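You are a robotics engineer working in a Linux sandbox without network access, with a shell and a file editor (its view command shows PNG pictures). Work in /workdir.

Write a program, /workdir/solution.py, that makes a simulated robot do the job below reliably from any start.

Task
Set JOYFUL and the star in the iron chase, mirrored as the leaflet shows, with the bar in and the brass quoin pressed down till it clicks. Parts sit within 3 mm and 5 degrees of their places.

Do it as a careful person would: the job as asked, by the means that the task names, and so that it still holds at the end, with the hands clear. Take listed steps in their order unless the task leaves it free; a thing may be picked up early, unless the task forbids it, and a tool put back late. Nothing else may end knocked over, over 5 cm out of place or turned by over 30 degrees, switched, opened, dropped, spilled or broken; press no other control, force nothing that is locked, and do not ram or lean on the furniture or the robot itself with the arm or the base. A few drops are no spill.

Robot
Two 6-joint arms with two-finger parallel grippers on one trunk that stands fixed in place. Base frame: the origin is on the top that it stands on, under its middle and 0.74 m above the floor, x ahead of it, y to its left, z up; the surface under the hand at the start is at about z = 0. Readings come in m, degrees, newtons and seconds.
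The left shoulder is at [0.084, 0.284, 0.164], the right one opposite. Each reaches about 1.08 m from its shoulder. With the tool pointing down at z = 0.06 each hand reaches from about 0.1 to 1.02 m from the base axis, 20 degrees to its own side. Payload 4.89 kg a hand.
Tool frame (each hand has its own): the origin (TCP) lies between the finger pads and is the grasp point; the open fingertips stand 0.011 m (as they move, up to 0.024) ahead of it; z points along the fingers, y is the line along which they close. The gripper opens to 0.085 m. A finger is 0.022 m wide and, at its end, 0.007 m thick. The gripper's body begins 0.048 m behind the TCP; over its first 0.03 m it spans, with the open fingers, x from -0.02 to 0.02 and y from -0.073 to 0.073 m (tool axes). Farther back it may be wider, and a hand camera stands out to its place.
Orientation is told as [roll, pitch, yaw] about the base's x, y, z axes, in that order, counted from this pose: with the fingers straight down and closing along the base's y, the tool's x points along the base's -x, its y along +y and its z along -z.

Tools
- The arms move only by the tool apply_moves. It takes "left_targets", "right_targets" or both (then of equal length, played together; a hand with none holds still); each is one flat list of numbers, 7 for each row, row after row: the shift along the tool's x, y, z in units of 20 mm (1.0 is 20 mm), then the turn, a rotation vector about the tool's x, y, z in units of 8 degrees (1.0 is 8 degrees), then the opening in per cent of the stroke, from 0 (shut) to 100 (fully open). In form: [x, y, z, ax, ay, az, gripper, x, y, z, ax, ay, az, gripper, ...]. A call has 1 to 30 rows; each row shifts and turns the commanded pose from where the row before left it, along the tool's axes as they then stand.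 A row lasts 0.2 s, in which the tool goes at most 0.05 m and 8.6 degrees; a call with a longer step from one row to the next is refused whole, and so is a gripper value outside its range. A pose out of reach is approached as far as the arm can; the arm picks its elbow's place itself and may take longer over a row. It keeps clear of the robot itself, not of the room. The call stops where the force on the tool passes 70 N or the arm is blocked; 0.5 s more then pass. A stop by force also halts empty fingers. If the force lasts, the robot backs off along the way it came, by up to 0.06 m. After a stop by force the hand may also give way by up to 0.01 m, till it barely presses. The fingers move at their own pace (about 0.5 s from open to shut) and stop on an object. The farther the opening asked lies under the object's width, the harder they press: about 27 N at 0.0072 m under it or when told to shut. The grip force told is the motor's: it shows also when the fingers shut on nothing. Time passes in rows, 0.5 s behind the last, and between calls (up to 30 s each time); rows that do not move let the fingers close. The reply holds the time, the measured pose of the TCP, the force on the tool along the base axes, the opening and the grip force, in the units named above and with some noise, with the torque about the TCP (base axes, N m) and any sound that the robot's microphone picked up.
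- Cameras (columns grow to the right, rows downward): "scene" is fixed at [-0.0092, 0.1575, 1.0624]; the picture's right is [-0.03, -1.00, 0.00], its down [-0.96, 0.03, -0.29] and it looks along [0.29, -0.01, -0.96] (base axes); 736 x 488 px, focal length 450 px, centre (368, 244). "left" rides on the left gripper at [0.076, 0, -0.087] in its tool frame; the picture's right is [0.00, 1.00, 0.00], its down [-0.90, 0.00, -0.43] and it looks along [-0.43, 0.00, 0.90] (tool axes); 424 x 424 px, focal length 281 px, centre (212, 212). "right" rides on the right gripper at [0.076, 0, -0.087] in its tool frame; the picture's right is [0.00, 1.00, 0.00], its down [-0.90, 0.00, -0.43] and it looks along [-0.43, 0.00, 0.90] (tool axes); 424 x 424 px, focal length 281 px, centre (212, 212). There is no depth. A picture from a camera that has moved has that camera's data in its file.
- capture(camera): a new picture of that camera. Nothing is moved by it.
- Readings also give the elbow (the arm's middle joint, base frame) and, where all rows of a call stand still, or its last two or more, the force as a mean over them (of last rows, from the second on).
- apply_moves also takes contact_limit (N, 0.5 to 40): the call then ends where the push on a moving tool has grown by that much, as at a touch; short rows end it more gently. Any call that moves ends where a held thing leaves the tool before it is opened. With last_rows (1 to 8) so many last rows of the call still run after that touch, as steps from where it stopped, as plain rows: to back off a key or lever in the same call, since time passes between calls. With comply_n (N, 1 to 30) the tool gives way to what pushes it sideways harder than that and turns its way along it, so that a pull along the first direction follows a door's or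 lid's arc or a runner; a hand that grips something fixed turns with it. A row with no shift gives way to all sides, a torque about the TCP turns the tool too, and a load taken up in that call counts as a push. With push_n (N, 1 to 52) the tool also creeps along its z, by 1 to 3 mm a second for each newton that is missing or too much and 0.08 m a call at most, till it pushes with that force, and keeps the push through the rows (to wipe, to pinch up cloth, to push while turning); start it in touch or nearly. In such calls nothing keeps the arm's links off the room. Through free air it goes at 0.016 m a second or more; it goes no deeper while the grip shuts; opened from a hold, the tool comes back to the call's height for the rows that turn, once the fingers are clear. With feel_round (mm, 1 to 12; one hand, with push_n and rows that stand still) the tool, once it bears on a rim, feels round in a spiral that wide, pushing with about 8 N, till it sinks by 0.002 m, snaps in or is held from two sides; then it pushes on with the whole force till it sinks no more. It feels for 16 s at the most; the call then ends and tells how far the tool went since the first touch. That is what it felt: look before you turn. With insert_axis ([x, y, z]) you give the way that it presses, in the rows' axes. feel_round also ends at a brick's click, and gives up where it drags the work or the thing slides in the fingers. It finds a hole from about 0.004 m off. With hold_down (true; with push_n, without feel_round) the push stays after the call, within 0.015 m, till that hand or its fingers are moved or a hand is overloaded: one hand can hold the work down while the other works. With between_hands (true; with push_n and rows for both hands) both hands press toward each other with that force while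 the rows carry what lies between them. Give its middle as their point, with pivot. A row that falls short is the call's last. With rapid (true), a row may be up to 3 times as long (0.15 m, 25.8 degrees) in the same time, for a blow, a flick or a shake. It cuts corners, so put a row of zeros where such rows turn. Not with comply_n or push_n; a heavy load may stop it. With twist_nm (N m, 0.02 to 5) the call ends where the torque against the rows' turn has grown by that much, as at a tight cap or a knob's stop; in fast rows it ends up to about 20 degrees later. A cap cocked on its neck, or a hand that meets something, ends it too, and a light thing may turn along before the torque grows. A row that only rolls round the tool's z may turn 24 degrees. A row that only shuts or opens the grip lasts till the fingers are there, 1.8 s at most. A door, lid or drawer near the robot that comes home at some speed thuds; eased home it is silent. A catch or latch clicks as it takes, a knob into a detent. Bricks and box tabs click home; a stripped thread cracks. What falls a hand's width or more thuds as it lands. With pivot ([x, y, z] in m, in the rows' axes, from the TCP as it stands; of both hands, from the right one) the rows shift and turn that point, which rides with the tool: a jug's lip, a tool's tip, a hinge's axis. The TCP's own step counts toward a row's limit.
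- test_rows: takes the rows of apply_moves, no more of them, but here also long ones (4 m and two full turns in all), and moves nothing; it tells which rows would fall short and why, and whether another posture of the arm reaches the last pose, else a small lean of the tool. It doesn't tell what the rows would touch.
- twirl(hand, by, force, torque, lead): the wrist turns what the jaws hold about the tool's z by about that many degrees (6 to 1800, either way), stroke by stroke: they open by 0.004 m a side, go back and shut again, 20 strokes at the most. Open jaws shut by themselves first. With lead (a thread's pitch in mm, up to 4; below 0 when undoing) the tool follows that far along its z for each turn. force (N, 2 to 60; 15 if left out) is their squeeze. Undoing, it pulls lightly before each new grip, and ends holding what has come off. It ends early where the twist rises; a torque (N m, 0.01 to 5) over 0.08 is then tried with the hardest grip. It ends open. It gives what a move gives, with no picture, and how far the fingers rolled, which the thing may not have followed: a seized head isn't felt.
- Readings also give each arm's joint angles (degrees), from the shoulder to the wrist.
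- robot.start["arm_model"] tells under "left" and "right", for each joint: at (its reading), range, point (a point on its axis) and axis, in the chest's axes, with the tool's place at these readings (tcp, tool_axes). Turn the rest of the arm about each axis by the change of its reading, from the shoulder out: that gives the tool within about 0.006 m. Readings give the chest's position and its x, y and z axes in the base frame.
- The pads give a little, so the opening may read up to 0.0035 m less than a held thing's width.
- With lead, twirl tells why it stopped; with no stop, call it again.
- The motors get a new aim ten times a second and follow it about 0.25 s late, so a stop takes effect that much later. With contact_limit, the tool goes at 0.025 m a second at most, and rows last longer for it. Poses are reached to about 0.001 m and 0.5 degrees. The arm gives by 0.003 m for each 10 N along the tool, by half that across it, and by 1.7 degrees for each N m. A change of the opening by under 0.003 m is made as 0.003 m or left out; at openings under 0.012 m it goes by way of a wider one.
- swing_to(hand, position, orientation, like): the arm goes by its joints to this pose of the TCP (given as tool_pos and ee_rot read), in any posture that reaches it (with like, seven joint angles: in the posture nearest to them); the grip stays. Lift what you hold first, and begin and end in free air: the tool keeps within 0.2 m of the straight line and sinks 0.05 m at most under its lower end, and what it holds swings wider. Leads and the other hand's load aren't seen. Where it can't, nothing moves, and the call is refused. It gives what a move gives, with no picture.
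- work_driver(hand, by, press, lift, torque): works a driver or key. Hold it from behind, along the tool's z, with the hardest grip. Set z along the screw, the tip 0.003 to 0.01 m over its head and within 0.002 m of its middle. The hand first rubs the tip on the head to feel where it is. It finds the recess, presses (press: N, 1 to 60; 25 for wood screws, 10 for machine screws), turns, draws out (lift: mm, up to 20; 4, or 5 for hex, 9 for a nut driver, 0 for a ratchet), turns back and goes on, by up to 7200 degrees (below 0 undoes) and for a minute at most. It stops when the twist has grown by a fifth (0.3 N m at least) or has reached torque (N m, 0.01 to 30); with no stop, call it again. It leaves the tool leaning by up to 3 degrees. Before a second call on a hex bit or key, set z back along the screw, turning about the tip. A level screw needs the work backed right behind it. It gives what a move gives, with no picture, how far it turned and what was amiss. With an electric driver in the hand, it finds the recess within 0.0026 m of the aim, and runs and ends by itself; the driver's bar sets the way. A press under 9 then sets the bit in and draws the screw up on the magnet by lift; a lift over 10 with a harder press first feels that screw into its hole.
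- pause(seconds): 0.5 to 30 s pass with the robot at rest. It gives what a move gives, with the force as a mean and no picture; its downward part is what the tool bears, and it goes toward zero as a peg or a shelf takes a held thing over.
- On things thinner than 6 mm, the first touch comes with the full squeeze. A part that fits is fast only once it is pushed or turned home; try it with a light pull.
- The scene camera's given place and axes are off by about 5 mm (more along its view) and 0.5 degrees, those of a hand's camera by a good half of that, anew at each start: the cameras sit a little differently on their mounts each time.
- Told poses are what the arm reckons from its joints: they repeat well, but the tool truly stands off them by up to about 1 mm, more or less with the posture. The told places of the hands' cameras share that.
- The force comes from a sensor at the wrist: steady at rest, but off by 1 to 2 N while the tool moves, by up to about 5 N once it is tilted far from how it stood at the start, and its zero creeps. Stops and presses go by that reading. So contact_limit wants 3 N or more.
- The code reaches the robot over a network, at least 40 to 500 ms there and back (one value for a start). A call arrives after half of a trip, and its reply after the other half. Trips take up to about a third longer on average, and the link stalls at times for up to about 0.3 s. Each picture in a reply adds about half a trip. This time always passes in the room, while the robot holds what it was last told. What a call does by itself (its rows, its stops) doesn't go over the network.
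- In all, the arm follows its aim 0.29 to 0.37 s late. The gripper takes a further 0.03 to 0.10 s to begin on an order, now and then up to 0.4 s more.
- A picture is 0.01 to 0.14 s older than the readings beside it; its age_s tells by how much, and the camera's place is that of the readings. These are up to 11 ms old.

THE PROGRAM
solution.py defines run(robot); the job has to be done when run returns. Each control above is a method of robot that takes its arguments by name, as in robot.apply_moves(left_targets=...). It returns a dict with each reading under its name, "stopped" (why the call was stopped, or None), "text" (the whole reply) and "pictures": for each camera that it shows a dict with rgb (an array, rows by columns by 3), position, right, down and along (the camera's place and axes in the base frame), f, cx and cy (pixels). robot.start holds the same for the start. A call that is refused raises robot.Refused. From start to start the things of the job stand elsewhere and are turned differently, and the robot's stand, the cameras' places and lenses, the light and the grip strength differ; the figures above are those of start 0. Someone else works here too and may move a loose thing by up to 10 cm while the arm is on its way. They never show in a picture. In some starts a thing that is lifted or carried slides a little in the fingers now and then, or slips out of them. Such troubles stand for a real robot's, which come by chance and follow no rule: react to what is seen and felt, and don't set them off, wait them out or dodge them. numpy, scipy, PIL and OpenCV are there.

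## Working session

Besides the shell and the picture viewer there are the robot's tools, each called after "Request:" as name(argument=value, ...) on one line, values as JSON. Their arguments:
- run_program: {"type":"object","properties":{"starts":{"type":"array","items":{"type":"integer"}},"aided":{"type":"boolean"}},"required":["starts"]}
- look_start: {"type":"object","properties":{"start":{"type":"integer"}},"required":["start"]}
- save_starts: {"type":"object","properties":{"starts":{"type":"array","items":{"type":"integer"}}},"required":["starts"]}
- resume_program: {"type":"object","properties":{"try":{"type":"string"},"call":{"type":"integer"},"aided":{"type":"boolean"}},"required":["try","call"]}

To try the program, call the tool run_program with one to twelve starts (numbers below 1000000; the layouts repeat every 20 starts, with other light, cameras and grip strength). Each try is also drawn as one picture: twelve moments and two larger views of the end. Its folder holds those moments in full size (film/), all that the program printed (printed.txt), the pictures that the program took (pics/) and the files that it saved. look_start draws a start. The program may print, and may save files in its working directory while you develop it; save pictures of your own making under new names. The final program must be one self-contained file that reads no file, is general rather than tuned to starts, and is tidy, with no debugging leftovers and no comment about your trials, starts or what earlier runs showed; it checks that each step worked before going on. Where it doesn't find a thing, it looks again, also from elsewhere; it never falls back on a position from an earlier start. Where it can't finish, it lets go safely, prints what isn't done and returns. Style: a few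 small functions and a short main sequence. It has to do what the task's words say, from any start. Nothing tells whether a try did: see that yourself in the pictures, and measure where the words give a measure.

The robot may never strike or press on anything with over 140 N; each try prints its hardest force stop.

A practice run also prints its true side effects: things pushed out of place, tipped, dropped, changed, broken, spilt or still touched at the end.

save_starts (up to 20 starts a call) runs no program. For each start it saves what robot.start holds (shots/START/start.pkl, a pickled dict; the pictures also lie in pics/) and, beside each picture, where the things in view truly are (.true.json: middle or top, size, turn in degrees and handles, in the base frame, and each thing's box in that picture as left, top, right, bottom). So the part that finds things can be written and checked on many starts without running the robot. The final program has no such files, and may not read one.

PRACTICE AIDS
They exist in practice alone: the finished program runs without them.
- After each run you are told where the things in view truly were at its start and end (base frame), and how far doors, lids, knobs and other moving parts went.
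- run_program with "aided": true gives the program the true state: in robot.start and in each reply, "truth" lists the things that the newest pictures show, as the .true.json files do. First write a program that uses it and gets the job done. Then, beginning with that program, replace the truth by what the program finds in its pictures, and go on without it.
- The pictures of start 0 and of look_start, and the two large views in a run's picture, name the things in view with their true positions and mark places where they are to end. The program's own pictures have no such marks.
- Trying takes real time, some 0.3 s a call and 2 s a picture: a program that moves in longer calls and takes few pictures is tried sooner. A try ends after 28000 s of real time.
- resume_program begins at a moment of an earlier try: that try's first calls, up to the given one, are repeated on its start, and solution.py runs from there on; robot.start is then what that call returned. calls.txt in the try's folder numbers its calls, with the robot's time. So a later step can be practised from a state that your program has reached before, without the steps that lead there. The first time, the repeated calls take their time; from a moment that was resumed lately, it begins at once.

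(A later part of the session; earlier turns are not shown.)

```bash
cd /workdir/dev; cat p1_geometry.py p2_shapes.py p3_track.py
```

```text
"""Sets JOYFUL and the star in the chase, lays the bar in and presses the quoin home.

Lengths are in mm and angles in degrees. A pose is a 4 x 4 matrix in the base frame. The frames of
the parts are chosen so that a part in its place is turned like the chase: x points to the far
wall, y to the left, z up.
"""
from collections import namedtuple
from functools import lru_cache
from itertools import product

import cv2
import numpy as np
from scipy.spatial.transform import Rotation

X, Y, Z = np.eye(3)


class Trouble(Exception):
    """A step did not work out and has to be tried anew."""


# ---------------------------------------------------------------- geometry

def pose(at=(0, 0, 0), turn=(0, 0, 0)):
    """Pose, or stack of poses, from a position and a rotation vector."""
    at, turn = np.broadcast_arrays(np.asarray(at, float), np.asarray(turn, float))
    result = np.zeros(at.shape[:-1] + (4, 4))
    matrices = Rotation.from_rotvec(np.radians(turn).reshape(-1, 3)).as_matrix()
    result[..., :3, :3] = matrices.reshape(at.shape + (3,))
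    result[..., :3, 3], result[..., 3, 3] = at, 1
    return result


def turn_of(frame):
    return Rotation.from_matrix(frame[..., :3, :3]).as_rotvec(degrees=True)


def between(first, second):
    """The second pose as seen from the first."""
    return np.linalg.inv(first) @ second


def rotate(frame, vectors):
    return np.asarray(vectors, float) @ np.swapaxes(frame[..., :3, :3], -1, -2)


def place(frame, points):
    return rotate(frame, points) + (frame[..., None, :3, 3] if frame.ndim > 2 else frame[:3, 3])


def shifted(frame, by):
    return pose(by) @ frame


def unit(vectors):
    return vectors / (np.linalg.norm(vectors, axis=-1, keepdims=True) + 1e-9)


def angle(first, second):
    return np.degrees(np.arccos(np.clip(np.sum(unit(first) * unit(second), -1), -1, 1)))


def heading(frame):
    return np.degrees(np.arctan2(frame[1, 0], frame[0, 0]))


def corners(box):
    return np.array(list(product(*np.transpose(box))), float)


def box_distance(points, box):
    """Signed distance of points from an upright box, given by two opposite corners."""
    outside = np.abs(points - np.mean(box, 0)) - np.ptp(box, axis=0) / 2
    return np.linalg.norm(np.maximum(outside, 0), axis=-1) + np.minimum(outside.max(-1), 0)


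def box_blocks(eye, points, box):
    """Which of the lines of sight from the eye to the points pass through the box."""
    steps = (np.array(box)[:, None] - eye) / (points - eye + 1e-9)
    enter, leave = steps.min(0).max(1), steps.max(0).min(1)
    return (leave - enter > 0.002) & (enter < 0.996) & (leave > 0)


def box_skin(box, step):
    """Points that cover the faces of a box, edges included."""
    axes = [np.linspace(a, b, int(np.ceil(abs(b - a) / step)) + 1) for a, b in np.transpose(box)]
    points = np.array(list(product(*axes)))
    return points[box_distance(points, box) > -1e-6]


# ---------------------------------------------------------------- the things of the job

def arc(x, y, rx, ry, start, end):
    turns = np.radians(np.linspace(start, end, 3 + int(abs(end - start) * rx / 200)))
    return list(zip(x + rx * np.cos(turns), y + ry * np.sin(turns)))


def rectangle(x, y):
    return [(-x, -y), (x, -y), (x, y), (-x, y)]


# Width and mirrored outline of each block in the order of setting, from right to left.
TYPE = {
    'J': (18, [[(14.5, 2), (14.5, 7)] + arc(-7.7, 0, 7, 7, 90, 270) + [(-4.8, -7), (-4.8, -2)]
               + arc(-7.7, 0, 2, 2, 270, 90)]),
    'O': (30, [arc(0, 0, 14.65, 13.05, 0, 346), arc(0, 0, 9.6, 8, 341, 0)]),
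    'Y': (25.5, [[(-0.9, 2.5), (-14.5, 2.5), (-14.5, -2.5), (-0.9, -2.5)]
                 + arc(12, -8.2, 2.6, 2.6, -125, 55) + [(4.5, 0)]
                 + arc(12, 8.2, 2.6, 2.6, -55, 125)]),
    'F': (23, [[(-14.5, -9.5), (14.5, -9.5), (14.5, 9.5), (9.5, 9.5), (9.5, -4.5), (2.5, -4.5),
                (2.5, 6.7), (-2.5, 6.7), (-2.5, -4.5), (-14.5, -4.5)]]),
    'U': (28, [[(14.5, 7), (14.5, 12)] + arc(-2.5, 0, 12, 12, 90, 270)
               + [(14.5, -12), (14.5, -7)] + arc(-2.5, 0, 7, 7, 270, 90)]),
    'L': (20.5, [[(-14.5, -8.2), (14.5, -8.2), (14.5, -3.2), (-9.5, -3.2), (-9.5, 8.2),
                  (-14.5, 8.2)]]),
    'star': (34, [[arc(-1.3, 0, r, r, 36 * i, 0)[0] for i, r in enumerate([15.8, 6.6] * 5)]]),
}
BLOCK_LENGTH, BODY, RELIEF = 36, 21.5, 1.5
BAR, QUOIN, BOARD = (14, 180, 18), (22, 50, 21), (240, 520, 8.5)
# The chase, from the middle of its floor: inner half sizes, wall, floor plate and lugs.
INNER_X, INNER_Y, WALL, WALL_TOP, PLATE = 36.65, 91, 9.6, 12, 5
LUG_X, LUG_IN, LUG_OUT, LUG_TOP = -22.6, 25.6, 35.5, 10


def edge(start, end, first, second, brighter=(0, 0, 0)):
    """Samples along an edge: point, direction, both faces' normals and the way to the light side."""
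    start, end = np.array(start, float), np.array(end, float)
    length = np.linalg.norm(end - start)
    count = int(np.clip(length / 3, 1, 18 + length / 12))
    return [[start + (end - start) * (i + 0.5) / count, unit(end - start), first, second, brighter]
            for i in range(count)]


def sides(outline, z):
    """Start, end and outward normal of each side of an outline with the solid on its left."""
    ring = np.c_[outline, np.full(len(outline), z)]
    ahead = np.roll(ring, -1, 0)
    return list(zip(ring, ahead, np.cross(unit(ahead - ring), Z)))


class Thing:
    """A rigid thing: boxes that hide and obstruct, edges that can be seen, and its pose."""

    def __init__(self, name, boxes, edges=(), at=None):
        self.name, self.boxes, self.edges, self.pose = name, boxes, np.array(edges, float), at


def distance_to(things, points):
    """How far each point is from the nearest of the things."""
    nearest = np.full(len(points), np.inf)
    for thing in things:
        local = place(np.linalg.inv(thing.pose), points)
        for box in thing.boxes:
            nearest = np.minimum(nearest, box_distance(local, box))
    return nearest


class Part(Thing):
    """A box with its frame in the middle, of one colour but for the darker marks on its top.

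    Its sides end at a bevel around its foot.
    """

    def __init__(self, name, size, colour, bevel, marks=(), relief=0):
        self.size, self.colour, self.half = np.array(size, float), colour, np.array(size) / 2
        x, y, z = self.half
        edges, down = [], (bevel - 2 * z) * Z
        for a, b, side in sides(rectangle(x, y), z):
            edges += edge(a, b, side, Z) + edge(a, a + down, side, unit(a - b))
            edges += edge(a + down, b + down, side, unit(side - Z))
        for a, b, side in sides(rectangle(x - bevel, y - bevel), -z):
            edges += edge(a, b, unit(side - Z), -Z)
        for outline in marks if relief else ():
            for a, b, side in sides(outline, z):
                edges += edge(a, b, side, Z, side)
                edges += edge(a + relief * Z, b + relief * Z, -side, Z, side)
        super().__init__(name, [[-self.half, self.half + relief * Z]], edges)
        self.top = np.array(list(product(np.linspace(1 - x, x - 1, int(x)),
                                         np.linspace(1 - y, y - 1, int(y * (1 if relief else 2))),
                                         [z + relief / 2])))
        depth = sum(np.clip([cv2.pointPolygonTest(np.float32(outline), tuple(point[:2]), True)
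                             for point in self.top], -1, 1) / 2 * (-1) ** (i * (relief > 0))
                    for i, outline in enumerate(marks))
        self.marks = unit(depth - np.mean(depth)) if len(marks) else None
        self.skin, self.seat = box_skin(self.boxes[0], 4), None


def make_parts():
    blocks = [Part(name, (BLOCK_LENGTH, width, BODY), 'wood', 1, glyph, RELIEF)
              for name, (width, glyph) in TYPE.items()]
    grooves = [np.add(rectangle(7.8, 0.6), (0, 6 * i)) for i in range(-3, 4)]
    return blocks + [Part('bar', BAR, 'brown', 1), Part('quoin', QUOIN, 'brass', 2, grooves)]


def alike(part):
    """Turns after which a part looks as before."""
    if part.name == 'bar':
        return pose(turn=[0 * X, 180 * X, 180 * Y, 180 * Z])
    return pose(turn=[0 * Z, 180 * Z][:1 + (part.name in ('O', 'quoin'))])


def rolls_needed(part, frame):
    """How many quarter turns it takes to bring a part face up."""
    return min(round(angle((frame @ turn)[:3, 2], Z) / 90) for turn in alike(part))


def place_in_chase(part):
    """Where a part belongs, in the frame of the chase."""
    widths = [width for width, _ in TYPE.values()]
    if part.name in TYPE:
        i = list(TYPE).index(part.name)
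        y = sum(widths[:i]) + widths[i] / 2 - INNER_Y + 0.1 * (i + 1) + 0.5 * (part.name == 'star')
        return pose((INNER_X - BLOCK_LENGTH / 2 - 0.3, y, part.half[2]))
    bar_side = INNER_X - BLOCK_LENGTH - BAR[0]
    x = bar_side + BAR[0] / 2 if part.name == 'bar' else (bar_side - INNER_X) / 2
    return pose((x, 0, part.half[2]))


def release_in_chase(part):
    """Where a part is let go. The bar leans back, so that a finger has room beside the row."""
    if part.name != 'bar':
        return place_in_chase(part)
    return pose((LUG_X + 5.3, 0, 0), -18 * Y) @ pose(part.half * (1, 0, 1))


def in_place(part, seat):
    """Whether a part at this pose in the chase counts as set. The bar is closed up later."""
    offsets = between(place_in_chase(part), seat @ alike(part))
    return ((np.abs(offsets[0, :3, 3]) < (8 if part.name == 'bar' else 3.5, 3.5, 3.5)).all()
            and np.linalg.norm(turn_of(offsets), axis=1).min() < 4.5)


def make_chase():
    x, y, wide, long = INNER_X, INNER_Y, INNER_X + WALL, INNER_Y + WALL
    boxes = [[(-wide, -long, -PLATE), (wide, long, -0.4)]]
    inner = [(-x, y), (x, y), (x, -y), (-x, -y)]
    for s, first, last in ((-1, -LUG_OUT, -LUG_IN), (1, LUG_IN, LUG_OUT)):
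        boxes += [[(s * x, -long, 0), (s * wide, long, WALL_TOP)],
                  [(-wide, s * y, 0), (wide, s * long, WALL_TOP)],
                  [(-x, first, 0), (LUG_X, last, LUG_TOP)]]
        inner += [(-x, first), (LUG_X, first), (LUG_X, last), (-x, last)]
    edges = []
    for a, b, side in sides(inner, 0):
        top = (LUG_TOP if LUG_X in (a[0], b[0]) else WALL_TOP) * Z
        edges += edge(a - 0.4 * Z, b - 0.4 * Z, Z, Z, side)
        edges += edge(a + top, b + top, -side, Z, side)
    for a, b, side in sides(rectangle(wide - 0.6, long - 0.6), WALL_TOP):
        edges += edge(a, b, side, Z)
    return Thing('chase', boxes, edges)


def tip_ahead(gap):
    """How far the fingertips stand ahead of the tool's origin at this opening."""
    return np.interp(gap, [0, 14, 36, 50, 60, 70, 78, 85],
                     [23.9, 24.4, 22.9, 21, 19, 16.4, 13.8, 11.2])


def make_hand(gap, at=None):
    """The gripper in the tool's frame, with the edges of its open fingers."""
    tip, y = tip_ahead(gap), gap / 2
    boxes, edges = [], []
    for s in (-1, 1):
        boxes += [[(-11, s * y, tip - 38), (11, s * (y + 7), tip)],
                  [(-8, s * y, tip - 38), (8, s * (y + 13.5), tip - 6)],
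                  [(-15, s * (y + 1), tip - 52), (15, s * (y + 24), tip - 29)],
                  [(-20, s * y / 2, -90), (20, s * (66 + gap / 9), tip - 48)]]
        pad, back = s * (y + 0.43), s * (y + 6.77)
        edges += 3 * edge((11, pad + s, tip - 4), (11, back - s, tip - 4), -Z, -Z, Z)
        edges += edge((-8, pad, tip), (8, pad, tip), -Z, -Z, -s * Y)
        edges += edge((-11.5, pad, tip - 25), (-11.5, pad, tip - 5), -Z, -Z, -s * Y)
        edges += 2 * edge((11, back, tip - 13), (11, back, tip - 5), -Z, -Z, s * Y)
    return Thing('hand', boxes + [[(-21, -40, -90), (21, 40, -48)]], edges, at)


# What stands behind the fingers, in the tool's frame: body, camera and plug.
WRIST_BOXES = [[(-38, -38, -190), (38, 38, -90)], [(38, -24, -120), (102, 24, -80)],
               [(-54, -22, -122), (-25, 22, -82)]]

# The table with the robot's post, the bracket and the foot of the post, and the feet of the arms.
STAND_BOXES = [[(-2000, -2000, -99), (2000, 2000, 0)], [(-25, -25, 0), (25, 25, 1100)],
               [(-60, -29, 0), (70, 29, 135)], [(-50, -50, 0), (50, 50, 20)],
               [(-15, 345, 0), (135, 495, 100)], [(-15, -495, 0), (135, -345, 100)]]


# ---------------------------------------------------------------- measuring in pictures

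MAT_RED, MAT_BLUE = -0.33, -0.16


def nudged(frame, step, axes):
    """The frame shifted and turned about its own origin by six numbers along the given axes."""
    step = np.asarray(step, float)
    result = pose(turn=step[..., 3:] @ axes.T) @ frame
    result[..., :3, 3] = frame[..., :3, 3] + step[..., :3] @ axes.T
    return result


def camera_pose(picture):
    axes = np.array([picture['right'], picture['down'], picture['along']]).T
    return pose(np.array(picture['position']) * 1000,
                Rotation.from_matrix(axes).as_rotvec(degrees=True))


def sample(image, pixels):
    flat = np.clip(pixels.reshape(-1, pixels.shape[-2], 2), -9, 9999).astype(np.float32)
    values = cv2.remap(image, flat, None, cv2.INTER_LINEAR, borderMode=cv2.BORDER_REPLICATE)
    return values.reshape(pixels.shape[:-1] + image.shape[2:])


class View:
    """A picture with the place of its camera, and the hand that it was taken from.

    Red and blue are told as logarithms of their ratio to green, freed of the camera's colour cast.
    """

    def __init__(self, picture, camera, hand=None):
        self.rgb = np.asarray(picture['rgb'], np.float32)
        self.light = (self.rgb / 255) ** 2.2
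        self.tone = np.log(cv2.GaussianBlur(self.rgb, (0, 0), 0.6) + 8)
        self.red, self.blue = (self.tone[..., i] - self.tone[..., 1] for i in (0, 2))
        mat = (self.red < -0.13) & (self.blue < -0.02) & (self.tone[..., 1] > 3.9)
        if mat.mean() > 0.02:
            self.red -= np.median(self.red[mat]) - MAT_RED
            self.blue -= np.median(self.blue[mat]) - MAT_BLUE
        self.focal, self.centre = picture['f'], np.array([picture['cx'], picture['cy']]) - 0.5
        self.pose, self.hand = camera, hand

    @property
    def eye(self):
        return self.pose[:3, 3]

    def project(self, points):
        local = (points - self.eye) @ self.pose[:3, :3]
        return local[..., :2] / np.maximum(local[..., 2:], 1) * self.focal + self.centre

    def onto(self, pixels, height):
        """Where the lines of sight through these pixels meet the level at this height."""
        flat = (np.asarray(pixels, float) - self.centre) / self.focal
        rays = rotate(self.pose, np.concatenate([flat, np.ones_like(flat[..., :1])], -1))
        drop = np.minimum(rays[..., 2:], -0.05)
        return self.eye + rays * (np.asarray(height)[..., None] - self.eye[2]) / drop

    def frames(self, pixels, margin=4):
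        return ((pixels > margin) & (pixels < np.array(self.rgb.shape[1::-1]) - margin)).all(-1)

    def shows(self, points, things):
        """Which points lie in the picture and behind none of the things."""
        seen = self.frames(self.project(points))
        for thing in things:
            inverse = np.linalg.inv(thing.pose)
            eye, local = place(inverse, self.eye), place(inverse, points)
            for box in thing.boxes:
                seen &= ~box_blocks(eye, local, box)
        return seen

    def cover(self, things, grow=0):
        """Mask of the pixels that the things' boxes take up."""
        mask = np.zeros(self.red.shape, np.uint8)
        for thing in things:
            for box in thing.boxes:
                points = place(thing.pose, box_skin(box, np.ptp(box, axis=0).max() / 3))
                points = points[(points - self.eye) @ self.pose[:3, 2] > 15]
                if len(points):
                    cv2.fillConvexPoly(mask, cv2.convexHull(np.int32(self.project(points) + 0.5)), 1)
        return cv2.dilate(mask, np.ones((2 * grow + 1,) * 2)) > 0

    def edges_of(self, thing, frame):
        """Points, pixels and normals of a thing's edges, and which of them stand out clearly."""
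        points = place(frame, thing.edges[:, 0])
        along, first, second = (rotate(frame, thing.edges[:, i]) for i in (1, 2, 3))
        sight = unit(self.eye - points)
        facing = np.array([np.sum(sight * first, -1), np.sum(sight * second, -1)])
        clear = np.where(thing.edges[:, 4].any(1), (facing[0] > 0) & (facing[1] > 0.3),
                         (facing.max(0) > 0.12) & (np.abs(facing - 0.05) > 0.07).all(0))
        pixels = self.project(points)
        normals = unit(self.project(points + along * 0.1) - pixels)[..., ::-1] * (1, -1)
        return points, pixels, normals, clear


def match_edges(view, thing, radius, hiding):
    """Looks across each visible edge sample for the picture's edge.

    Gives the points, their normals in the picture, how far off the edge was found, and a weight.
    """
    points, pixels, normals, clear = view.edges_of(thing, thing.pose)
    others = [other for other in hiding if other is not thing]
    if thing.name != 'hand':
        clear &= view.shows(points, [thing] if len(thing.boxes) > 1 else [])
        for side in (-1, 1):
            clear &= view.shows(points + side * rotate(view.pose, normals @ np.eye(2, 3)), others)
    if not clear.any():
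        return points[clear], normals[clear], np.zeros(0), np.zeros(0)
    points, pixels, normals = points[clear], pixels[clear], normals[clear]
    brighter = view.project(points + rotate(thing.pose, thing.edges[clear, 4])) - pixels
    sign = np.sign(np.sum(brighter * normals, 1))
    steps = np.arange(-radius - 2.5, radius + 2.6, 0.5)
    across = pixels[:, None] + steps[:, None] * normals[:, None]
    tangents = normals[:, None, ::-1] * (1, -1)
    profile = np.mean([sample(view.light, across + t * tangents) for t in (-1.5, -0.5, 0.5, 1.5)], 0)
    slope = cv2.filter2D(profile, -1, np.array([[-0.1, -0.4, -0.5, 0, 0.5, 0.4, 0.1]]))
    strength = np.linalg.norm(slope, axis=2) * (slope[..., 1] * sign[:, None] >= 0)
    middle = strength[:, 4:-4]
    peaks = middle * ((middle >= strength[:, 3:-5]) & (middle > strength[:, 5:-3]))
    best = (peaks * np.exp(-0.5 * (steps[4:-4] / radius) ** 2)).argmax(1) + 4
    rows = np.arange(len(best))
    before, peak, after = (strength[rows, best + i] for i in (-1, 0, 1))
    offsets = steps[best] + 0.25 * (before - after) / np.minimum(before - 2 * peak + after, -1e-9)
    contrast = peaks[rows, best - 4] / (np.linalg.norm(profile[rows, best], axis=1) + 0.03)
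    return points, normals, offsets, np.clip((contrast - 0.08) / 0.4, 0, 1)


def leverage(view, points, normals, frame, axes):
    """How far edges move in the picture for each mm and degree that the frame is nudged."""
    local = (points - view.eye) @ view.pose[:3, :3]
    depth = local[:, 2:]
    pull = np.c_[normals, -np.sum(normals * local[:, :2], 1) / depth[:, 0]] * view.focal / depth
    pull = rotate(view.pose, pull)
    return np.c_[pull @ axes, np.radians(np.cross(points - frame[:3, 3], pull) @ axes)]


def robust_step(levers, offsets, weights, so_far, spread, radius):
    """The nudge that best explains the offsets, given how far off the start is likely to be."""
    stiffness, step = (0.6 / np.asarray(spread, float)) ** 2, np.zeros(len(spread))
    for scale in (1, 0.7, 0.5, 0.35, 0.25, 0.25):
        trust = weights / (1 + ((offsets - levers @ step) / (scale * radius)) ** 2) ** 1.5
        step = np.linalg.solve(levers.T @ (levers * trust[:, None]) + np.diag(stiffness),
                               levers.T @ (trust * offsets) - stiffness * so_far)
    return step


def track(thing, views, spread, hiding=(), axes=np.eye(3), radii=(4, 3, 2, 1.5, 1.5), riders=()):
    """Refines a thing's pose by its edges and by those of the things that ride along with it.

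    Gives the share of the edges that fit, and their number.
    """
    start, moved = thing.pose, np.zeros(6)
    for radius in radii:
        rows = []
        for view, each in product(views, [thing, *riders]):
            points, normals, offsets, weights = match_edges(view, each, radius, [view.hand, *hiding])
            rows.append(np.c_[leverage(view, points, normals, thing.pose, axes), offsets, weights])
        rows = np.concatenate(rows)
        moved += robust_step(rows[:, :6], rows[:, 6], rows[:, 7], moved, spread, radius)
        before, thing.pose = thing.pose, nudged(start, moved, axes)
        for rider in riders:
            rider.pose = thing.pose @ between(before, rider.pose)
    fits = np.minimum(3 * rows[:, 7], 1) * np.exp(-(rows[:, 6] / 0.9) ** 2)
    return fits.sum() / max(len(fits), 1), len(fits)


def fit_mount(views, chase, told):
    """Where a hand's camera truly sits, from views of the chase and of the open fingers."""
    start, moved = chase.pose, np.zeros(12)
    for radius in (12, 9, 6, 5, 5, 4, 3, 2, 1.5, 1.5):
        rows = []
        for view in views:
            for thing, weight in ((chase, 0.06), (view.hand, radius < 6)):
                points, normals, offsets, weights = match_edges(view, thing, radius, [view.hand])
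                of_chase = leverage(view, points, normals, chase.pose, np.eye(3)) * (thing is chase)
                of_camera = -leverage(view, points, normals, view.pose, view.pose[:3, :3])
                rows.append(np.c_[of_chase, of_camera, offsets, weights * weight, weights])
        rows = np.concatenate(rows)
        moved += robust_step(rows[:, :12], rows[:, 12], rows[:, 13], moved,
                             (6, 6, 1, 0.05, 0.05, 2, 3, 3, 5, 0.3, 0.3, 0.3), radius)
        chase.pose, mount = nudged(start, moved[:6], np.eye(3)), told @ pose(moved[6:9], moved[9:])
        for view in views:
            view.pose = view.hand.pose @ mount
    fits = np.abs(rows[rows[:, 14] > 0.5, 12]) < 0.8
    return mount, fits.sum() / max(len(fits), 80 * len(views))


def squared(hold):
    """A part's pose in the tool's frame once the pads have centred it and turned it flat to them."""
    face = hold[:3, np.abs(hold[1, :3]).argmax()]
    face = face * np.sign(face[1])
    return nudged(hold, np.r_[0, -hold[1, 3], 0, unit(np.cross(face, Y)) * angle(face, Y)], np.eye(3))


def fit_in_hand(view, part, hiding):
    """Refines the pose of a held part, which may have slid between the pads. Gives the fit."""
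    start, axes = part.pose, view.hand.pose[:3, :3]
    fit, count = track(part, [view], (1, 0.05, 0.1, 0.02, 0.1, 0.05), hiding, axes)
    fits = [(fit * (count > 15) + 0.06, part.pose)]
    for x, z, turn in sorted(product((0, -4, 4), (0, 4), (0, -12, 12)), key=np.count_nonzero):
        part.pose = nudged(start, (x, 0, z, 0, turn, 0), axes)
        fit, count = track(part, [view], (2, 0.05, 1, 0.02, 3, 0.05), hiding, axes, (6, 4, 3, 2, 1.5))
        fits.append((fit * (count > 15) - 0.015 * np.linalg.norm((part.pose - start)[:3, 3]), part.pose))
        if max(fit for fit, _ in fits) > 0.65:
            break
    note('   fits', np.array([f for f, _ in fits]), 'free', between(view.hand.pose, fits[1][1])[:3, 3] - between(view.hand.pose, start)[:3, 3])
    fit, part.pose = max(fits, key=lambda item: item[0])
    return fit
```

```bash
cd /workdir/dev; cat p4_find.py p5_arm.py
```

```text
# ---------------------------------------------------------------- finding things

COLOURS = {
    'mat': lambda red, blue: (red < -0.13) & (blue < -0.05) & (blue > red - 0.1),
    'ink': lambda red, blue: (red + blue > 0.3) & (red > 0.3),
    'paper': lambda red, blue: (abs(red) < 0.12) & (blue > -0.14),
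    'wood': lambda red, blue: (red > -0.03) & (red + blue < 0.1) & (blue < -0.08) & (blue > -1),
    'brown': lambda red, blue: (red > 0.15) & (abs(red + blue - 0.17) < 0.3),
    'brass': lambda red, blue: (red > -0.25) & (red < 0.07 - 0.3 * blue) & (blue < 0.04),
}
UPRIGHT, ON_A_SIDE, FACE_DOWN = [0 * X], [90 * X, -90 * X, 90 * Y, -90 * Y], [180 * X]
# How far off a first guess may be, in mm and degrees, for a tilted and for a flat part.
TILTED, FLAT = (8, 8, 4, 6, 6, 8), (8, 8, 0.05, 0.05, 0.05, 8)


def coloured(view, name):
    return COLOURS[name](view.red, view.blue)


def blobs(mask, least):
    """The pixels of each patch of the mask, largest first."""
    count, labels = cv2.connectedComponents(mask.astype(np.uint8))
    sizes = np.bincount(labels.ravel())
    return [np.argwhere(labels == i)[:, ::-1] for i in np.argsort(-sizes) if i and sizes[i] >= least]


def mat_points(view):
    """Points of the green mat that the view shows."""
    mask = cv2.morphologyEx(coloured(view, 'mat').astype(np.uint8), cv2.MORPH_OPEN, np.ones((3, 3)))
    patches = [view.onto(pixels, BOARD[2]) for pixels in blobs(mask, 150)]
    patches = [p for p in patches if 50 < p[:, 0].mean() < 700 and abs(p[:, 1].mean()) < 600]
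    return np.concatenate(patches) if patches else None


def rectangles(view, size, height, middle, allowed, count=4):
    """Poses of the likeliest level rectangles of this size and height, by their four edges."""
    scale, found = (view.eye[2] - height) / view.focal * 1.2, []
    cells = int(min(800 / scale, 480))
    half = np.round(np.array(size) / 2 / scale).astype(int)
    square = np.float32([(0, 0), (cells, 0), (cells, cells), (0, cells)])
    layers = np.dstack([view.tone, allowed.astype(np.float32)])
    for yaw in np.arange(0, 180, min(7.5, 200 * scale / max(size))):
        plan = pose((*middle[:2], height), yaw * Z) @ pose((-cells * scale / 2, -cells * scale / 2, 0))
        world = place(plan, square @ np.eye(2, 3) * scale)
        local = (world - view.eye) @ view.pose[:3, :3]
        pixels = local[:, :2] / local[:, 2:] * view.focal + view.centre
        flat = cv2.warpPerspective(layers, cv2.getPerspectiveTransform(np.float32(pixels), square),
                                   (cells, cells))
        slopes = [np.sqrt(cv2.transform(cv2.Sobel(flat, -1, 1 - i, i) ** 2, np.array([[1., 1, 1, 0]])))
                  for i in (0, 1)]
        score = flat[..., 3].copy()
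        for i in (0, 1):
            firm = np.maximum(slopes[i] - 1.5 * slopes[1 - i], 0)
            firm = cv2.dilate(firm / (firm + 0.6), np.ones((3, 3)))
            firm = cv2.blur(firm, (1, 2 * half[1] - 1) if i == 0 else (2 * half[0] - 1, 1))
            score *= np.roll(firm, half[i], 1 - i) * np.roll(firm, -half[i], 1 - i)
        for _ in range(count):
            _, best, _, cell = cv2.minMaxLoc(score)
            found.append((best, plan @ pose((cell[0] * scale, cell[1] * scale, 0))))
            cv2.circle(score, cell, int(half.min()) + 3, 0, -1)
    kept = []
    for _, frame in sorted(found, key=lambda item: -item[0]):
        if all(np.linalg.norm(frame[:3, 3] - other[:3, 3]) > 8 for other in kept):
            kept.append(frame)
    return kept[:count]


def mark_match(view, part, frames):
    """How well the marks on a part's top agree with the picture, for each of these poses."""
    signal = view.red + view.blue if part.colour == 'wood' else -view.tone[..., 1]
    values = sample(signal, view.project(place(frames, part.top)))
    return unit(values - values.mean(-1, keepdims=True)) @ part.marks


def facing(view, frames):
    """How squarely the tops of things at these poses face the camera."""
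    return np.sum(unit(view.eye - frames[..., :3, 3]) * frames[..., :3, 2], -1)


def likeness(views, part):
    """From 0 to 1, how well the colour and the marks in the pictures suit a part at its pose."""
    points = place(part.pose, np.r_[box_skin([-part.half * 0.7, part.half * 0.7], 6), part.top[::3]])
    colour, ink, marks = 0, 0, []
    for view in views:
        pixels = view.project(points[view.shows(points, [view.hand])])
        if len(pixels) > len(points) / 3:
            red, blue = sample(view.red, pixels), sample(view.blue, pixels)
            inked = COLOURS['ink'](red, blue) & (part.colour == 'wood')
            colour = max(colour, 1.25 * np.mean(COLOURS[part.colour](red, blue) | inked))
            ink = max(ink, inked.mean())
            if part.marks is not None and facing(view, part.pose) > 0.25:
                match = mark_match(view, part, part.pose)
                far = np.linalg.norm(view.eye - part.pose[:3, 3]) > 260
                marks.append(match / 0.85 if part.colour == 'wood' else max(match / 0.5, 0.9 * far))
    unseen = 1 if part.marks is None else 0.8 * max(0, 1 - 3 * ink)
    return min(colour, 1) * (np.clip(max(marks), 0.3, 1) if marks else unseen)


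def is_flat(frame):
    return np.abs(frame[2, :3]).max() > 0.9995


def laid(view, part, bed, turns, point, pixel):
    """Poses of a part, turned as given and lying on a bed, with this point of it at a pixel."""
    frames = bed @ turns
    offsets = rotate(frames, [point])[:, 0]
    heights = bed[2, 3] - place(turns, corners(part.boxes[0]))[..., 2].min(-1) + offsets[:, 2]
    frames[:, :3, 3] = view.onto(np.tile(pixel, (len(turns), 1)), heights) - offsets
    return frames


class Scene:
    """What is known of the things on the table. A pose of None means that the thing is lost."""

    def __init__(self):
        self.parts, self.chase = make_parts(), make_chase()
        x, y, z = np.divide(BOARD, 2)
        self.board = Thing('board', [[(-x, -y, -2 * z), (x, y, 0)]])
        self.leaflet = Thing('leaflet', [[(-2, -215, -20), (150, 215, 300)]])
        self.table = Thing('table', STAND_BOXES, at=np.eye(4))
        self.bare_mat = None

    def solids(self, but=None):
        things = [self.table, self.board, self.leaflet, self.chase, *self.parts]
        return [thing for thing in things if thing.pose is not None and thing is not but]

    def hiding(self):
        return [thing for thing in (self.chase, *self.parts) if thing.pose is not None]

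    def loose(self):
        """The parts that are still to be set, in their order."""
        return [part for part in self.parts if part.seat is None]

    def forget_loose(self):
        for part in self.loose():
            part.pose = None

    def level(self, points):
        """Height of the top of whatever is known to lie under these points."""
        height = np.zeros(np.shape(points)[:-1])
        for thing in [self.board] + self.hiding():
            inverse = np.linalg.inv(thing.pose)
            feet = place(inverse, points * (1, 1, 0))
            for box in thing.boxes:
                ends = [(corner - feet) / (inverse[:3, 2] + 1e-9) for corner in box]
                enter, leave = np.minimum(*ends).max(-1), np.maximum(*ends).min(-1)
                height = np.maximum(height, leave * (leave > enter))
        return height

    def clearance(self, points, but=None):
        """How far each point is from the nearest known thing."""
        return distance_to(self.solids(but), points)

    def open_ground(self, view, but=()):
        """Mask of the pixels in which a lost part may show."""
        pixels = np.dstack(np.indices(view.red.shape)[::-1])
        spots = place(np.linalg.inv(self.board.pose), view.onto(pixels, 15))
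        near = (np.abs(spots[..., 0]) < 260) & (np.abs(spots[..., 1]) < 420)
        known = [part for part in self.parts if part.pose is not None and part not in but]
        return near & ~view.cover([view.hand], 1) & ~view.cover(known) & ~self.on_leaflet(view, pixels)

    def on_leaflet(self, view, pixels):
        if self.leaflet.pose is None:
            return np.zeros(pixels.shape[:2], bool)
        spots = place(np.linalg.inv(self.leaflet.pose), view.onto(pixels, 25))
        return (spots[..., 0] > -10) & (np.abs(spots[..., 1]) < 215 + spots[..., 0])

    def guess_board(self, view):
        """Takes the middle of what shows of the mat for the middle of the board."""
        points = mat_points(view)
        if points is not None:
            self.board.pose = pose(np.percentile(points, [2, 98], axis=0).mean(0))

    def find_board(self, view):
        points = mat_points(view)
        if points is None:
            return False
        centre, size, yaw = cv2.minAreaRect(np.float32(points[:, :2]))
        yaw = (yaw + 90 * (size[0] > size[1]) + 90) % 180 - 90
        whole = np.allclose(sorted(size), BOARD[:2], rtol=0.06)
        if whole:
            self.board.pose, self.bare_mat = pose((*centre, BOARD[2]), yaw * Z), points
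        return whole

    def find_leaflet(self, view):
        """Fits a line to where the table gives way to the paper, beyond the board."""
        x, y = np.meshgrid(np.arange(100, 330.), np.arange(-420, 421, 4.))
        points = place(self.board.pose, np.dstack([x, y, np.full_like(x, -BOARD[2])]))
        paper = coloured(view, 'paper') & ~view.cover([view.hand], 2) & (view.tone[..., 1] > 4.2)
        pixels = view.project(points)
        paper = (sample(paper.astype(np.float32), pixels) > 0.5) & view.frames(pixels)
        paper = cv2.morphologyEx(paper.astype(np.uint8), cv2.MORPH_OPEN, np.ones((2, 3))) > 0
        foot = points[np.arange(len(x)), paper.argmax(1)][paper.any(1)]
        lines = [(foot[:, 0] + foot[:, 1] * np.tan(np.radians(yaw)), yaw)
                 for yaw in np.arange(-25, 25, 0.5)]
        votes = [(abs(xs - x0) < 3, x0, yaw) for xs, yaw in lines for x0 in xs[::3]]
        if not votes:
            return False
        on_line, x0, yaw = max(votes, key=lambda vote: vote[0].sum())
        line = pose((x0, 0, 0), yaw * Z)
        along = place(np.linalg.inv(line), foot[on_line])[:, 1]
        self.leaflet.pose = line @ pose((0, (along.min() + along.max()) / 2, 0), 26 * Y)
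        self.leaflet.boxes[0] = [(-2, -425 + np.ptp(along) / 2, -20), (150, 425 - np.ptp(along) / 2, 300)]
        return np.ptp(along) > 200

    def find_chase(self, view):
        pixels = np.dstack(np.indices(view.red.shape)[::-1])
        spots = place(np.linalg.inv(self.board.pose), view.onto(pixels, 20))
        allowed = (np.abs(spots[..., :2]) < np.add(BOARD[:2], 100) / 2).all(-1)
        top, tried = BOARD[2] + PLATE + WALL_TOP, []
        for size in ((2 * INNER_X, 2 * INNER_Y), (2 * (INNER_X + WALL), 2 * (INNER_Y + WALL))):
            for frame, half_turn in product(
                    rectangles(view, size, top, self.board.pose[:3, 3], allowed, 2), (0, 180)):
                self.chase.pose = frame @ pose(-WALL_TOP * Z, half_turn * Z)
                fit, count = track(self.chase, [view], (6, 6, 4, 0.01, 0.01, 3), radii=(6, 4, 3, 2, 1.5))
                tried.append((fit * (count > 60), self.chase.pose))
        fit, frame = max(tried, key=lambda item: item[0])
        self.chase.pose = self.on_board(frame, view) if fit > 0.45 else None
        return fit > 0.45

    def on_board(self, frame, view):
        """The pose of the chase, slid along the line of sight to where it stands on the board."""
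        return pose(view.onto(view.project(frame[:3, 3]), BOARD[2] + PLATE), heading(frame) * Z)

    def beds(self, middle, size):
        """Tilts and heights at which something of this size may lie around a level pose."""
        grid = box_skin([np.r_[-size / 2, 0], np.r_[size / 2, 0]], 4)
        levels = self.level(place(middle, grid))
        flat = [pose(levels.max() * Z), pose(levels.min() * Z)]
        if np.ptp(levels) < 1:
            return flat[:1]
        slope = rotate(middle, np.linalg.lstsq(grid, levels - levels.mean(), rcond=None)[0])
        steepness = np.clip(np.degrees(np.arctan(np.linalg.norm(slope))), 3, 35)
        return flat + [pose((levels.min() + levels.max()) / 2 * Z, unit(np.cross(slope, Z)) * tilt)
                       for tilt in (steepness, 22)]

    def settle(self, views, part, frame):
        """Fits a lying part from this guess on. Gives how sure that is, the part and its pose."""
        part.pose, spread, hiding = frame, FLAT if is_flat(frame) else TILTED, self.hiding()
        views = views[:1] + [view for view in views[1:]
                             if view.shows(frame[None, :3, 3], [view.hand])[0]]
        track(part, views[:1], spread, hiding, radii=(5, 3, 2))
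        fit, count = track(part, views, spread, hiding, radii=(3, 2, 1.5))
        odds = (1 if spread is FLAT else 0.93) * (1 if frame[2, 2] > -0.7 else 0.85)
        score = fit * likeness(views, part) * min(1, count / 25) * odds
        frame, part.pose = part.pose, None
        return score, part, frame

    def by_glyph(self, views, blocks):
        """Fits for the patches of red in the first view."""
        view, yaws = views[0], pose(turn=np.arange(0, 360, 10)[:, None] * Z)
        least = 50 * (view.focal / view.eye[2]) ** 2
        for pixels in blobs(coloured(view, 'ink') & self.open_ground(view), least)[:12]:
            guesses, pixel = [], pixels.mean(0)
            beds = self.beds(pose(view.onto(pixel, 30)), np.array([40, 40]))
            for block, bed, stance in product(blocks, beds, pose(turn=UPRIGHT + ON_A_SIDE)):
                middle = np.average(block.top, 0, block.marks - block.marks.min())
                frames = laid(view, block, bed, yaws @ stance, middle, pixel)
                scores = mark_match(view, block, frames) * (facing(view, frames) > 0.25)
                peaks = (scores > np.roll(scores, 1)) & (scores >= np.roll(scores, -1))
                guesses += [(scores[i] + 0.05 * stance[2, 2], block, frames[i])
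                            for i in np.flatnonzero(peaks)]
            guesses.sort(key=lambda guess: -guess[0])
            for score, block, frame in guesses[:3 + 4 * len(beds)]:
                if score > max(0.5, guesses[0][0] - 0.2):
                    yield self.settle(views, block, frame)

    def by_outline(self, views, part, stances):
        """Fits for rectangles in the first view that match the part in one of these stances."""
        view = views[0]
        allowed = self.open_ground(view) & coloured(view, part.colour)
        allowed = cv2.morphologyEx(allowed.astype(np.uint8), cv2.MORPH_CLOSE, np.ones((5, 5)))
        for stance in pose(turn=stances):
            size = np.abs(stance[:3, :3]) @ part.size
            for frame in rectangles(view, size[:2], size[2] + 6, view.onto(view.centre, 0), allowed):
                turns = pose(turn=np.add((0, 180), heading(frame))[:, None] * Z) @ stance
                for bed in self.beds(frame, size[:2] + 4):
                    for guess in laid(view, part, bed, turns[:1 + (part.colour == 'wood')],
                                      stance[2, :3] * size[2] / 2, view.project(frame[:3, 3])):
                        yield self.settle(views, part, guess)

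    def accept(self, fits, least):
        """Gives each lost part the pose that fits best, unless something else is there."""
        for score, part, frame in sorted(fits, key=lambda fit: -fit[0]):
            core = place(frame, box_skin([4 - part.half, part.half - 4], 8))
            if score > least and part.pose is None and self.clearance(core).min() > 0:
                part.pose, seat = frame, between(self.chase.pose, frame)
                part.seat = seat if in_place(part, seat) else None
                note('found', part.name, '%.2f' % score, frame[:3, 3].round(), '%.0f/%.0f' % (heading(frame), angle(frame[:3, 2], Z)), part.seat is not None)

    def find_parts(self, views):
        """Looks for lost parts that show their face, and for the one due next in any stance."""
        orders = [views[i:] + views[:i] for i in range(len(views))]
        for least, order in product((0.7, 0.5), orders):
            lost = [part for part in self.parts if part.pose is None]
            if any(part.colour == 'wood' for part in lost):
                self.accept(self.by_glyph(order, [p for p in lost if p.colour == 'wood']), least)
            for part in lost:
                if part.colour != 'wood':
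                    self.accept(self.by_outline(order, part, UPRIGHT), least)
        for part in self.loose()[:1]:
            if part.pose is None:
                self.accept([fit for order in orders
                             for fit in self.by_outline(order, part, ON_A_SIDE + FACE_DOWN)], 0.35)

    def confirm(self, views, part):
        """Refines the pose of a lying part from near by. Tells whether it is there at all."""
        score, _, frame = self.settle(views, part, part.pose)
        note('confirm', part.name, '%.2f' % score)
        part.pose = frame if score > 0.4 else None
        return part.pose is not None

    def follow_chase(self, views):
        """Refines the pose of the chase, and then the seats of the parts that are set in it."""
        before, hiding = self.chase.pose, self.hiding()
        riders = [part for part in self.parts if part.seat is not None]
        fit, count = track(self.chase, views, (1.5, 1.5, 0.01, 0.01, 0.01, 1), hiding,
                           radii=(6, 4, 3, 2, 1.5), riders=riders)
        note('chase fit %.2f' % fit, count, self.chase.pose[:3, 3], '%.2f' % heading(self.chase.pose), 'moved', (self.chase.pose - before)[:3, 3])
        found = fit > 0.35 and count > 30
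        for part in riders if found else ():
            fit, count = track(part, views, (0.2, 0.2, 0.01, 0.01, 0.01, 0.2), hiding, radii=(2, 1.5))
            if fit > 0.5 and count > 25:
                part.seat = between(self.chase.pose, part.pose)
            part.pose = self.chase.pose @ part.seat
        return found

    def check_seat(self, views, part):
        """Tells whether a part lies flat in its place in the chase, and notes just where."""
        if part.seat is None:
            turns = between(self.chase.pose @ alike(part), part.pose)
            turn = alike(part)[np.linalg.norm(turn_of(turns), axis=1).argmin()]
            part.pose = self.chase.pose @ place_in_chase(part) @ turn
        hiding = self.hiding()
        proud = 1.5 if part.name == 'quoin' else 0.01
        fit, count = track(part, views, (2, 2, proud, 0.01, 0.01, 2), hiding, radii=(4, 3, 2, 1.5))
        seat, score = between(self.chase.pose, part.pose), fit * likeness(views, part)
        free_fit, _ = track(part, views, (2, 2, 2, 4, 4, 2), hiding)
        note('SEAT', part.name, 'fit %.2f score %.2f' % (fit, score), count, (seat - place_in_chase(part))[:3, 3], 'free %.2f' % free_fit, (between(self.chase.pose, part.pose) - place_in_chase(part))[:3, 3], '%.1f' % angle(part.pose[:3, 2], Z))
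        good = score > 0.4 and count > 15 and fit > free_fit - 0.25 and in_place(part, seat)
        part.seat, part.pose = (seat, self.chase.pose @ seat) if good else (None, None)
        return good

    def review(self, views):
        """Finds board and chase again, and forgets the parts that are no longer set in it."""
        self.find_board(views[0])
        before = self.chase.pose
        if not self.follow_chase(views) and not self.find_chase(views[0]):
            self.chase.pose = before
        for part in self.parts:
            part.pose = None if part.seat is None else self.chase.pose @ part.seat
        for part in self.parts:
            if part.seat is not None:
                self.check_seat(views, part)


# ---------------------------------------------------------------- the arms

OPEN = 85


def pointing(at, yaw=0, pitch=0):
    """Tool pose with the fingers down, pitched and then turned about the vertical."""
    return pose(at, yaw * Z) @ pose(turn=(180 + pitch) * Y)


class Arm:
    """One arm with its gripper and camera."""

    def __init__(self, robot, side):
        self.robot, self.side, self.outward = robot, side, 1 if side == 'left' else -1
        self.shoulder = 1000 * np.add(robot.start['arm_model'][side]['point'][0],
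                                      robot.start['chest position'])
        self.clicked = False
        self.read(robot.start)
        self.aim, self.opening = self.tool, OPEN
        self.mount = between(self.tool, camera_pose(robot.start['pictures'][side]))
        self.measured = False
        self.parking = pointing((560, self.outward * 286, 450))
        self.other_arm = [(10, -self.outward * 215, 100), (155, -self.outward * 490, 660)]

    def read(self, reply):
        turn = Rotation.from_euler('xyz', reply[self.side + '_ee_rot'], degrees=True)
        self.tool = pose(np.multiply(reply[self.side + '_tool_pos'], 1000),
                         turn.as_rotvec(degrees=True)) @ pointing((0, 0, 0))
        self.gap = reply[self.side + '_finger_gap'] * 1000
        self.force, self.reply = np.array(reply[self.side + '_contact_force']), reply
        heard = [line for line in reply['text'].splitlines() if line.startswith('heard')]
        self.clicked |= any(word in line for line in heard for word in ('snap', 'click'))
        if heard: note('HEARD', heard)

    def look(self):
        self.read(self.robot.pause(seconds=0.5))
        picture = self.robot.capture(camera=self.side)['pictures'][self.side]
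        return View(picture, self.tool @ self.mount, make_hand(self.gap, self.tool))

    def wrist(self, at, along):
        """For a tool at this point and direction: its wrist, the wrist's axis and the arm's normal."""
        centre = at - 242 * along
        x, y, _ = centre - self.shoulder
        pan = np.arctan2(y, x) + self.outward * np.arcsin(134 / max(np.hypot(x, y), 134))
        across = np.array([-np.sin(pan), np.cos(pan), 0])
        return centre, unit(np.cross(across, along)), across

    def roll(self, tool):
        _, axis, _ = self.wrist(tool[:3, 3], tool[:3, 2])
        return np.degrees(np.arctan2(-axis @ tool[:3, 1], axis @ tool[:3, 0]))

    def wrist_joints(self, tool):
        """Points in the wrist's housings, or None where the arm cannot hold this pose well."""
        centre, axis, across = self.wrist(tool[:3, 3], tool[:3, 2])
        elbow_side = centre + 100 * axis + self.outward * 134 * across
        if (np.linalg.norm((centre - self.shoulder)[:2]) < 190 or abs(self.roll(tool)) > 168
                or not 160 < np.linalg.norm(elbow_side - self.shoulder) < 795
                or abs(across @ tool[:3, 2]) > 0.9):
            return None
        return np.array([centre, centre + 100 * axis, elbow_side, centre + 70 * tool[:3, 2]])

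    def path(self, start, goal, step=40, bow=0):
        """Poses along a line, with the last joint going the way that its range allows."""
        rolls = self.roll(start), self.roll(goal)
        count = int(1 + max((np.linalg.norm(goal[:3, 3] - start[:3, 3]) + 3 * abs(bow)) / step,
                            (abs(rolls[1] - rolls[0]) + angle(start[:3, 2], goal[:3, 2])) / 8))
        while True:
            poses = []
            for share in np.linspace(0, 1, count + 1):
                frame = shifted(start + (goal - start) * share, 4 * share * (1 - share) * bow * X)
                along = unit(frame[:3, 2])
                _, axis, _ = self.wrist(frame[:3, 3], along)
                x = rotate(pose(turn=along * np.interp(share, (0, 1), rolls)), axis)
                frame[:3, :3] = np.c_[x, np.cross(along, x), along]
                poses.append(frame)
            poses = np.array(poses)
            turns = np.linalg.norm(turn_of(between(poses[:-1], poses[1:])), axis=1)
            if turns.max() < 8.3 or count > 90:
                return list(poses[1:])
            count += 1 + count // 8

    def rows(self, poses):
        steps = between(np.array([self.aim] + poses[:-1]), np.array(poses))
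        opening = np.full(len(poses), self.opening / OPEN * 100)
        rows = np.c_[steps[:, :3, 3] / 20, turn_of(steps) / 8, opening]
        return {self.side + '_targets': rows.ravel().tolist()}

    def reaches(self, poses):
        """Whether the robot itself finds these poses, taken in turn, in reach."""
        sparse = poses[::-1][::1 + len(poses) // 29][::-1]
        try:
            return 'fall short' not in self.robot.test_rows(**self.rows(sparse))['text']
        except self.robot.Refused:
            return False

    def play(self, poses, **options):
        """Goes through the poses, one to a row. Tells whether it got there without being stopped."""
        for first in range(0, len(poses), 30):
            chunk = poses[first:first + 30]
            try:
                self.read(self.robot.apply_moves(**self.rows(chunk), **options))
            except self.robot.Refused as refusal:
                raise Trouble(f'a move was refused: {refusal}')
            self.aim = chunk[-1]
            miss = between(self.aim, self.tool)
            if (self.reply['stopped'] or np.linalg.norm(miss[:3, 3]) > 5
                    or np.linalg.norm(turn_of(miss)) > 3):
                note('SHORT', miss[:3, 3], self.force, self.reply['stopped'] or [l for l in self.reply['text'].split('\n') if not l.startswith(('left', 'right', 'chest', 'time'))])
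                self.aim = self.tool
                return False
        return True

    def move(self, goal, step=40, rest=0, **options):
        return self.play(self.path(self.aim, goal, step) + [goal] * rest, **options)

    def steer(self, goal, step=4, **options):
        """Moves as near to a pose as the motors' steps of 1 mm and half a degree allow."""
        turn, shift = turn_of(goal @ np.linalg.inv(self.tool)), (goal - self.tool)[:3, 3]
        change = np.r_[np.round(shift), np.round(2 * turn) / 2 * (np.abs(turn) > 0.6)]
        return self.move(nudged(self.aim, change, np.eye(3)), step, 1, **options)

    def grip(self, opening):
        self.opening = float(np.clip(opening, 0, OPEN))
        self.play([self.aim])
```

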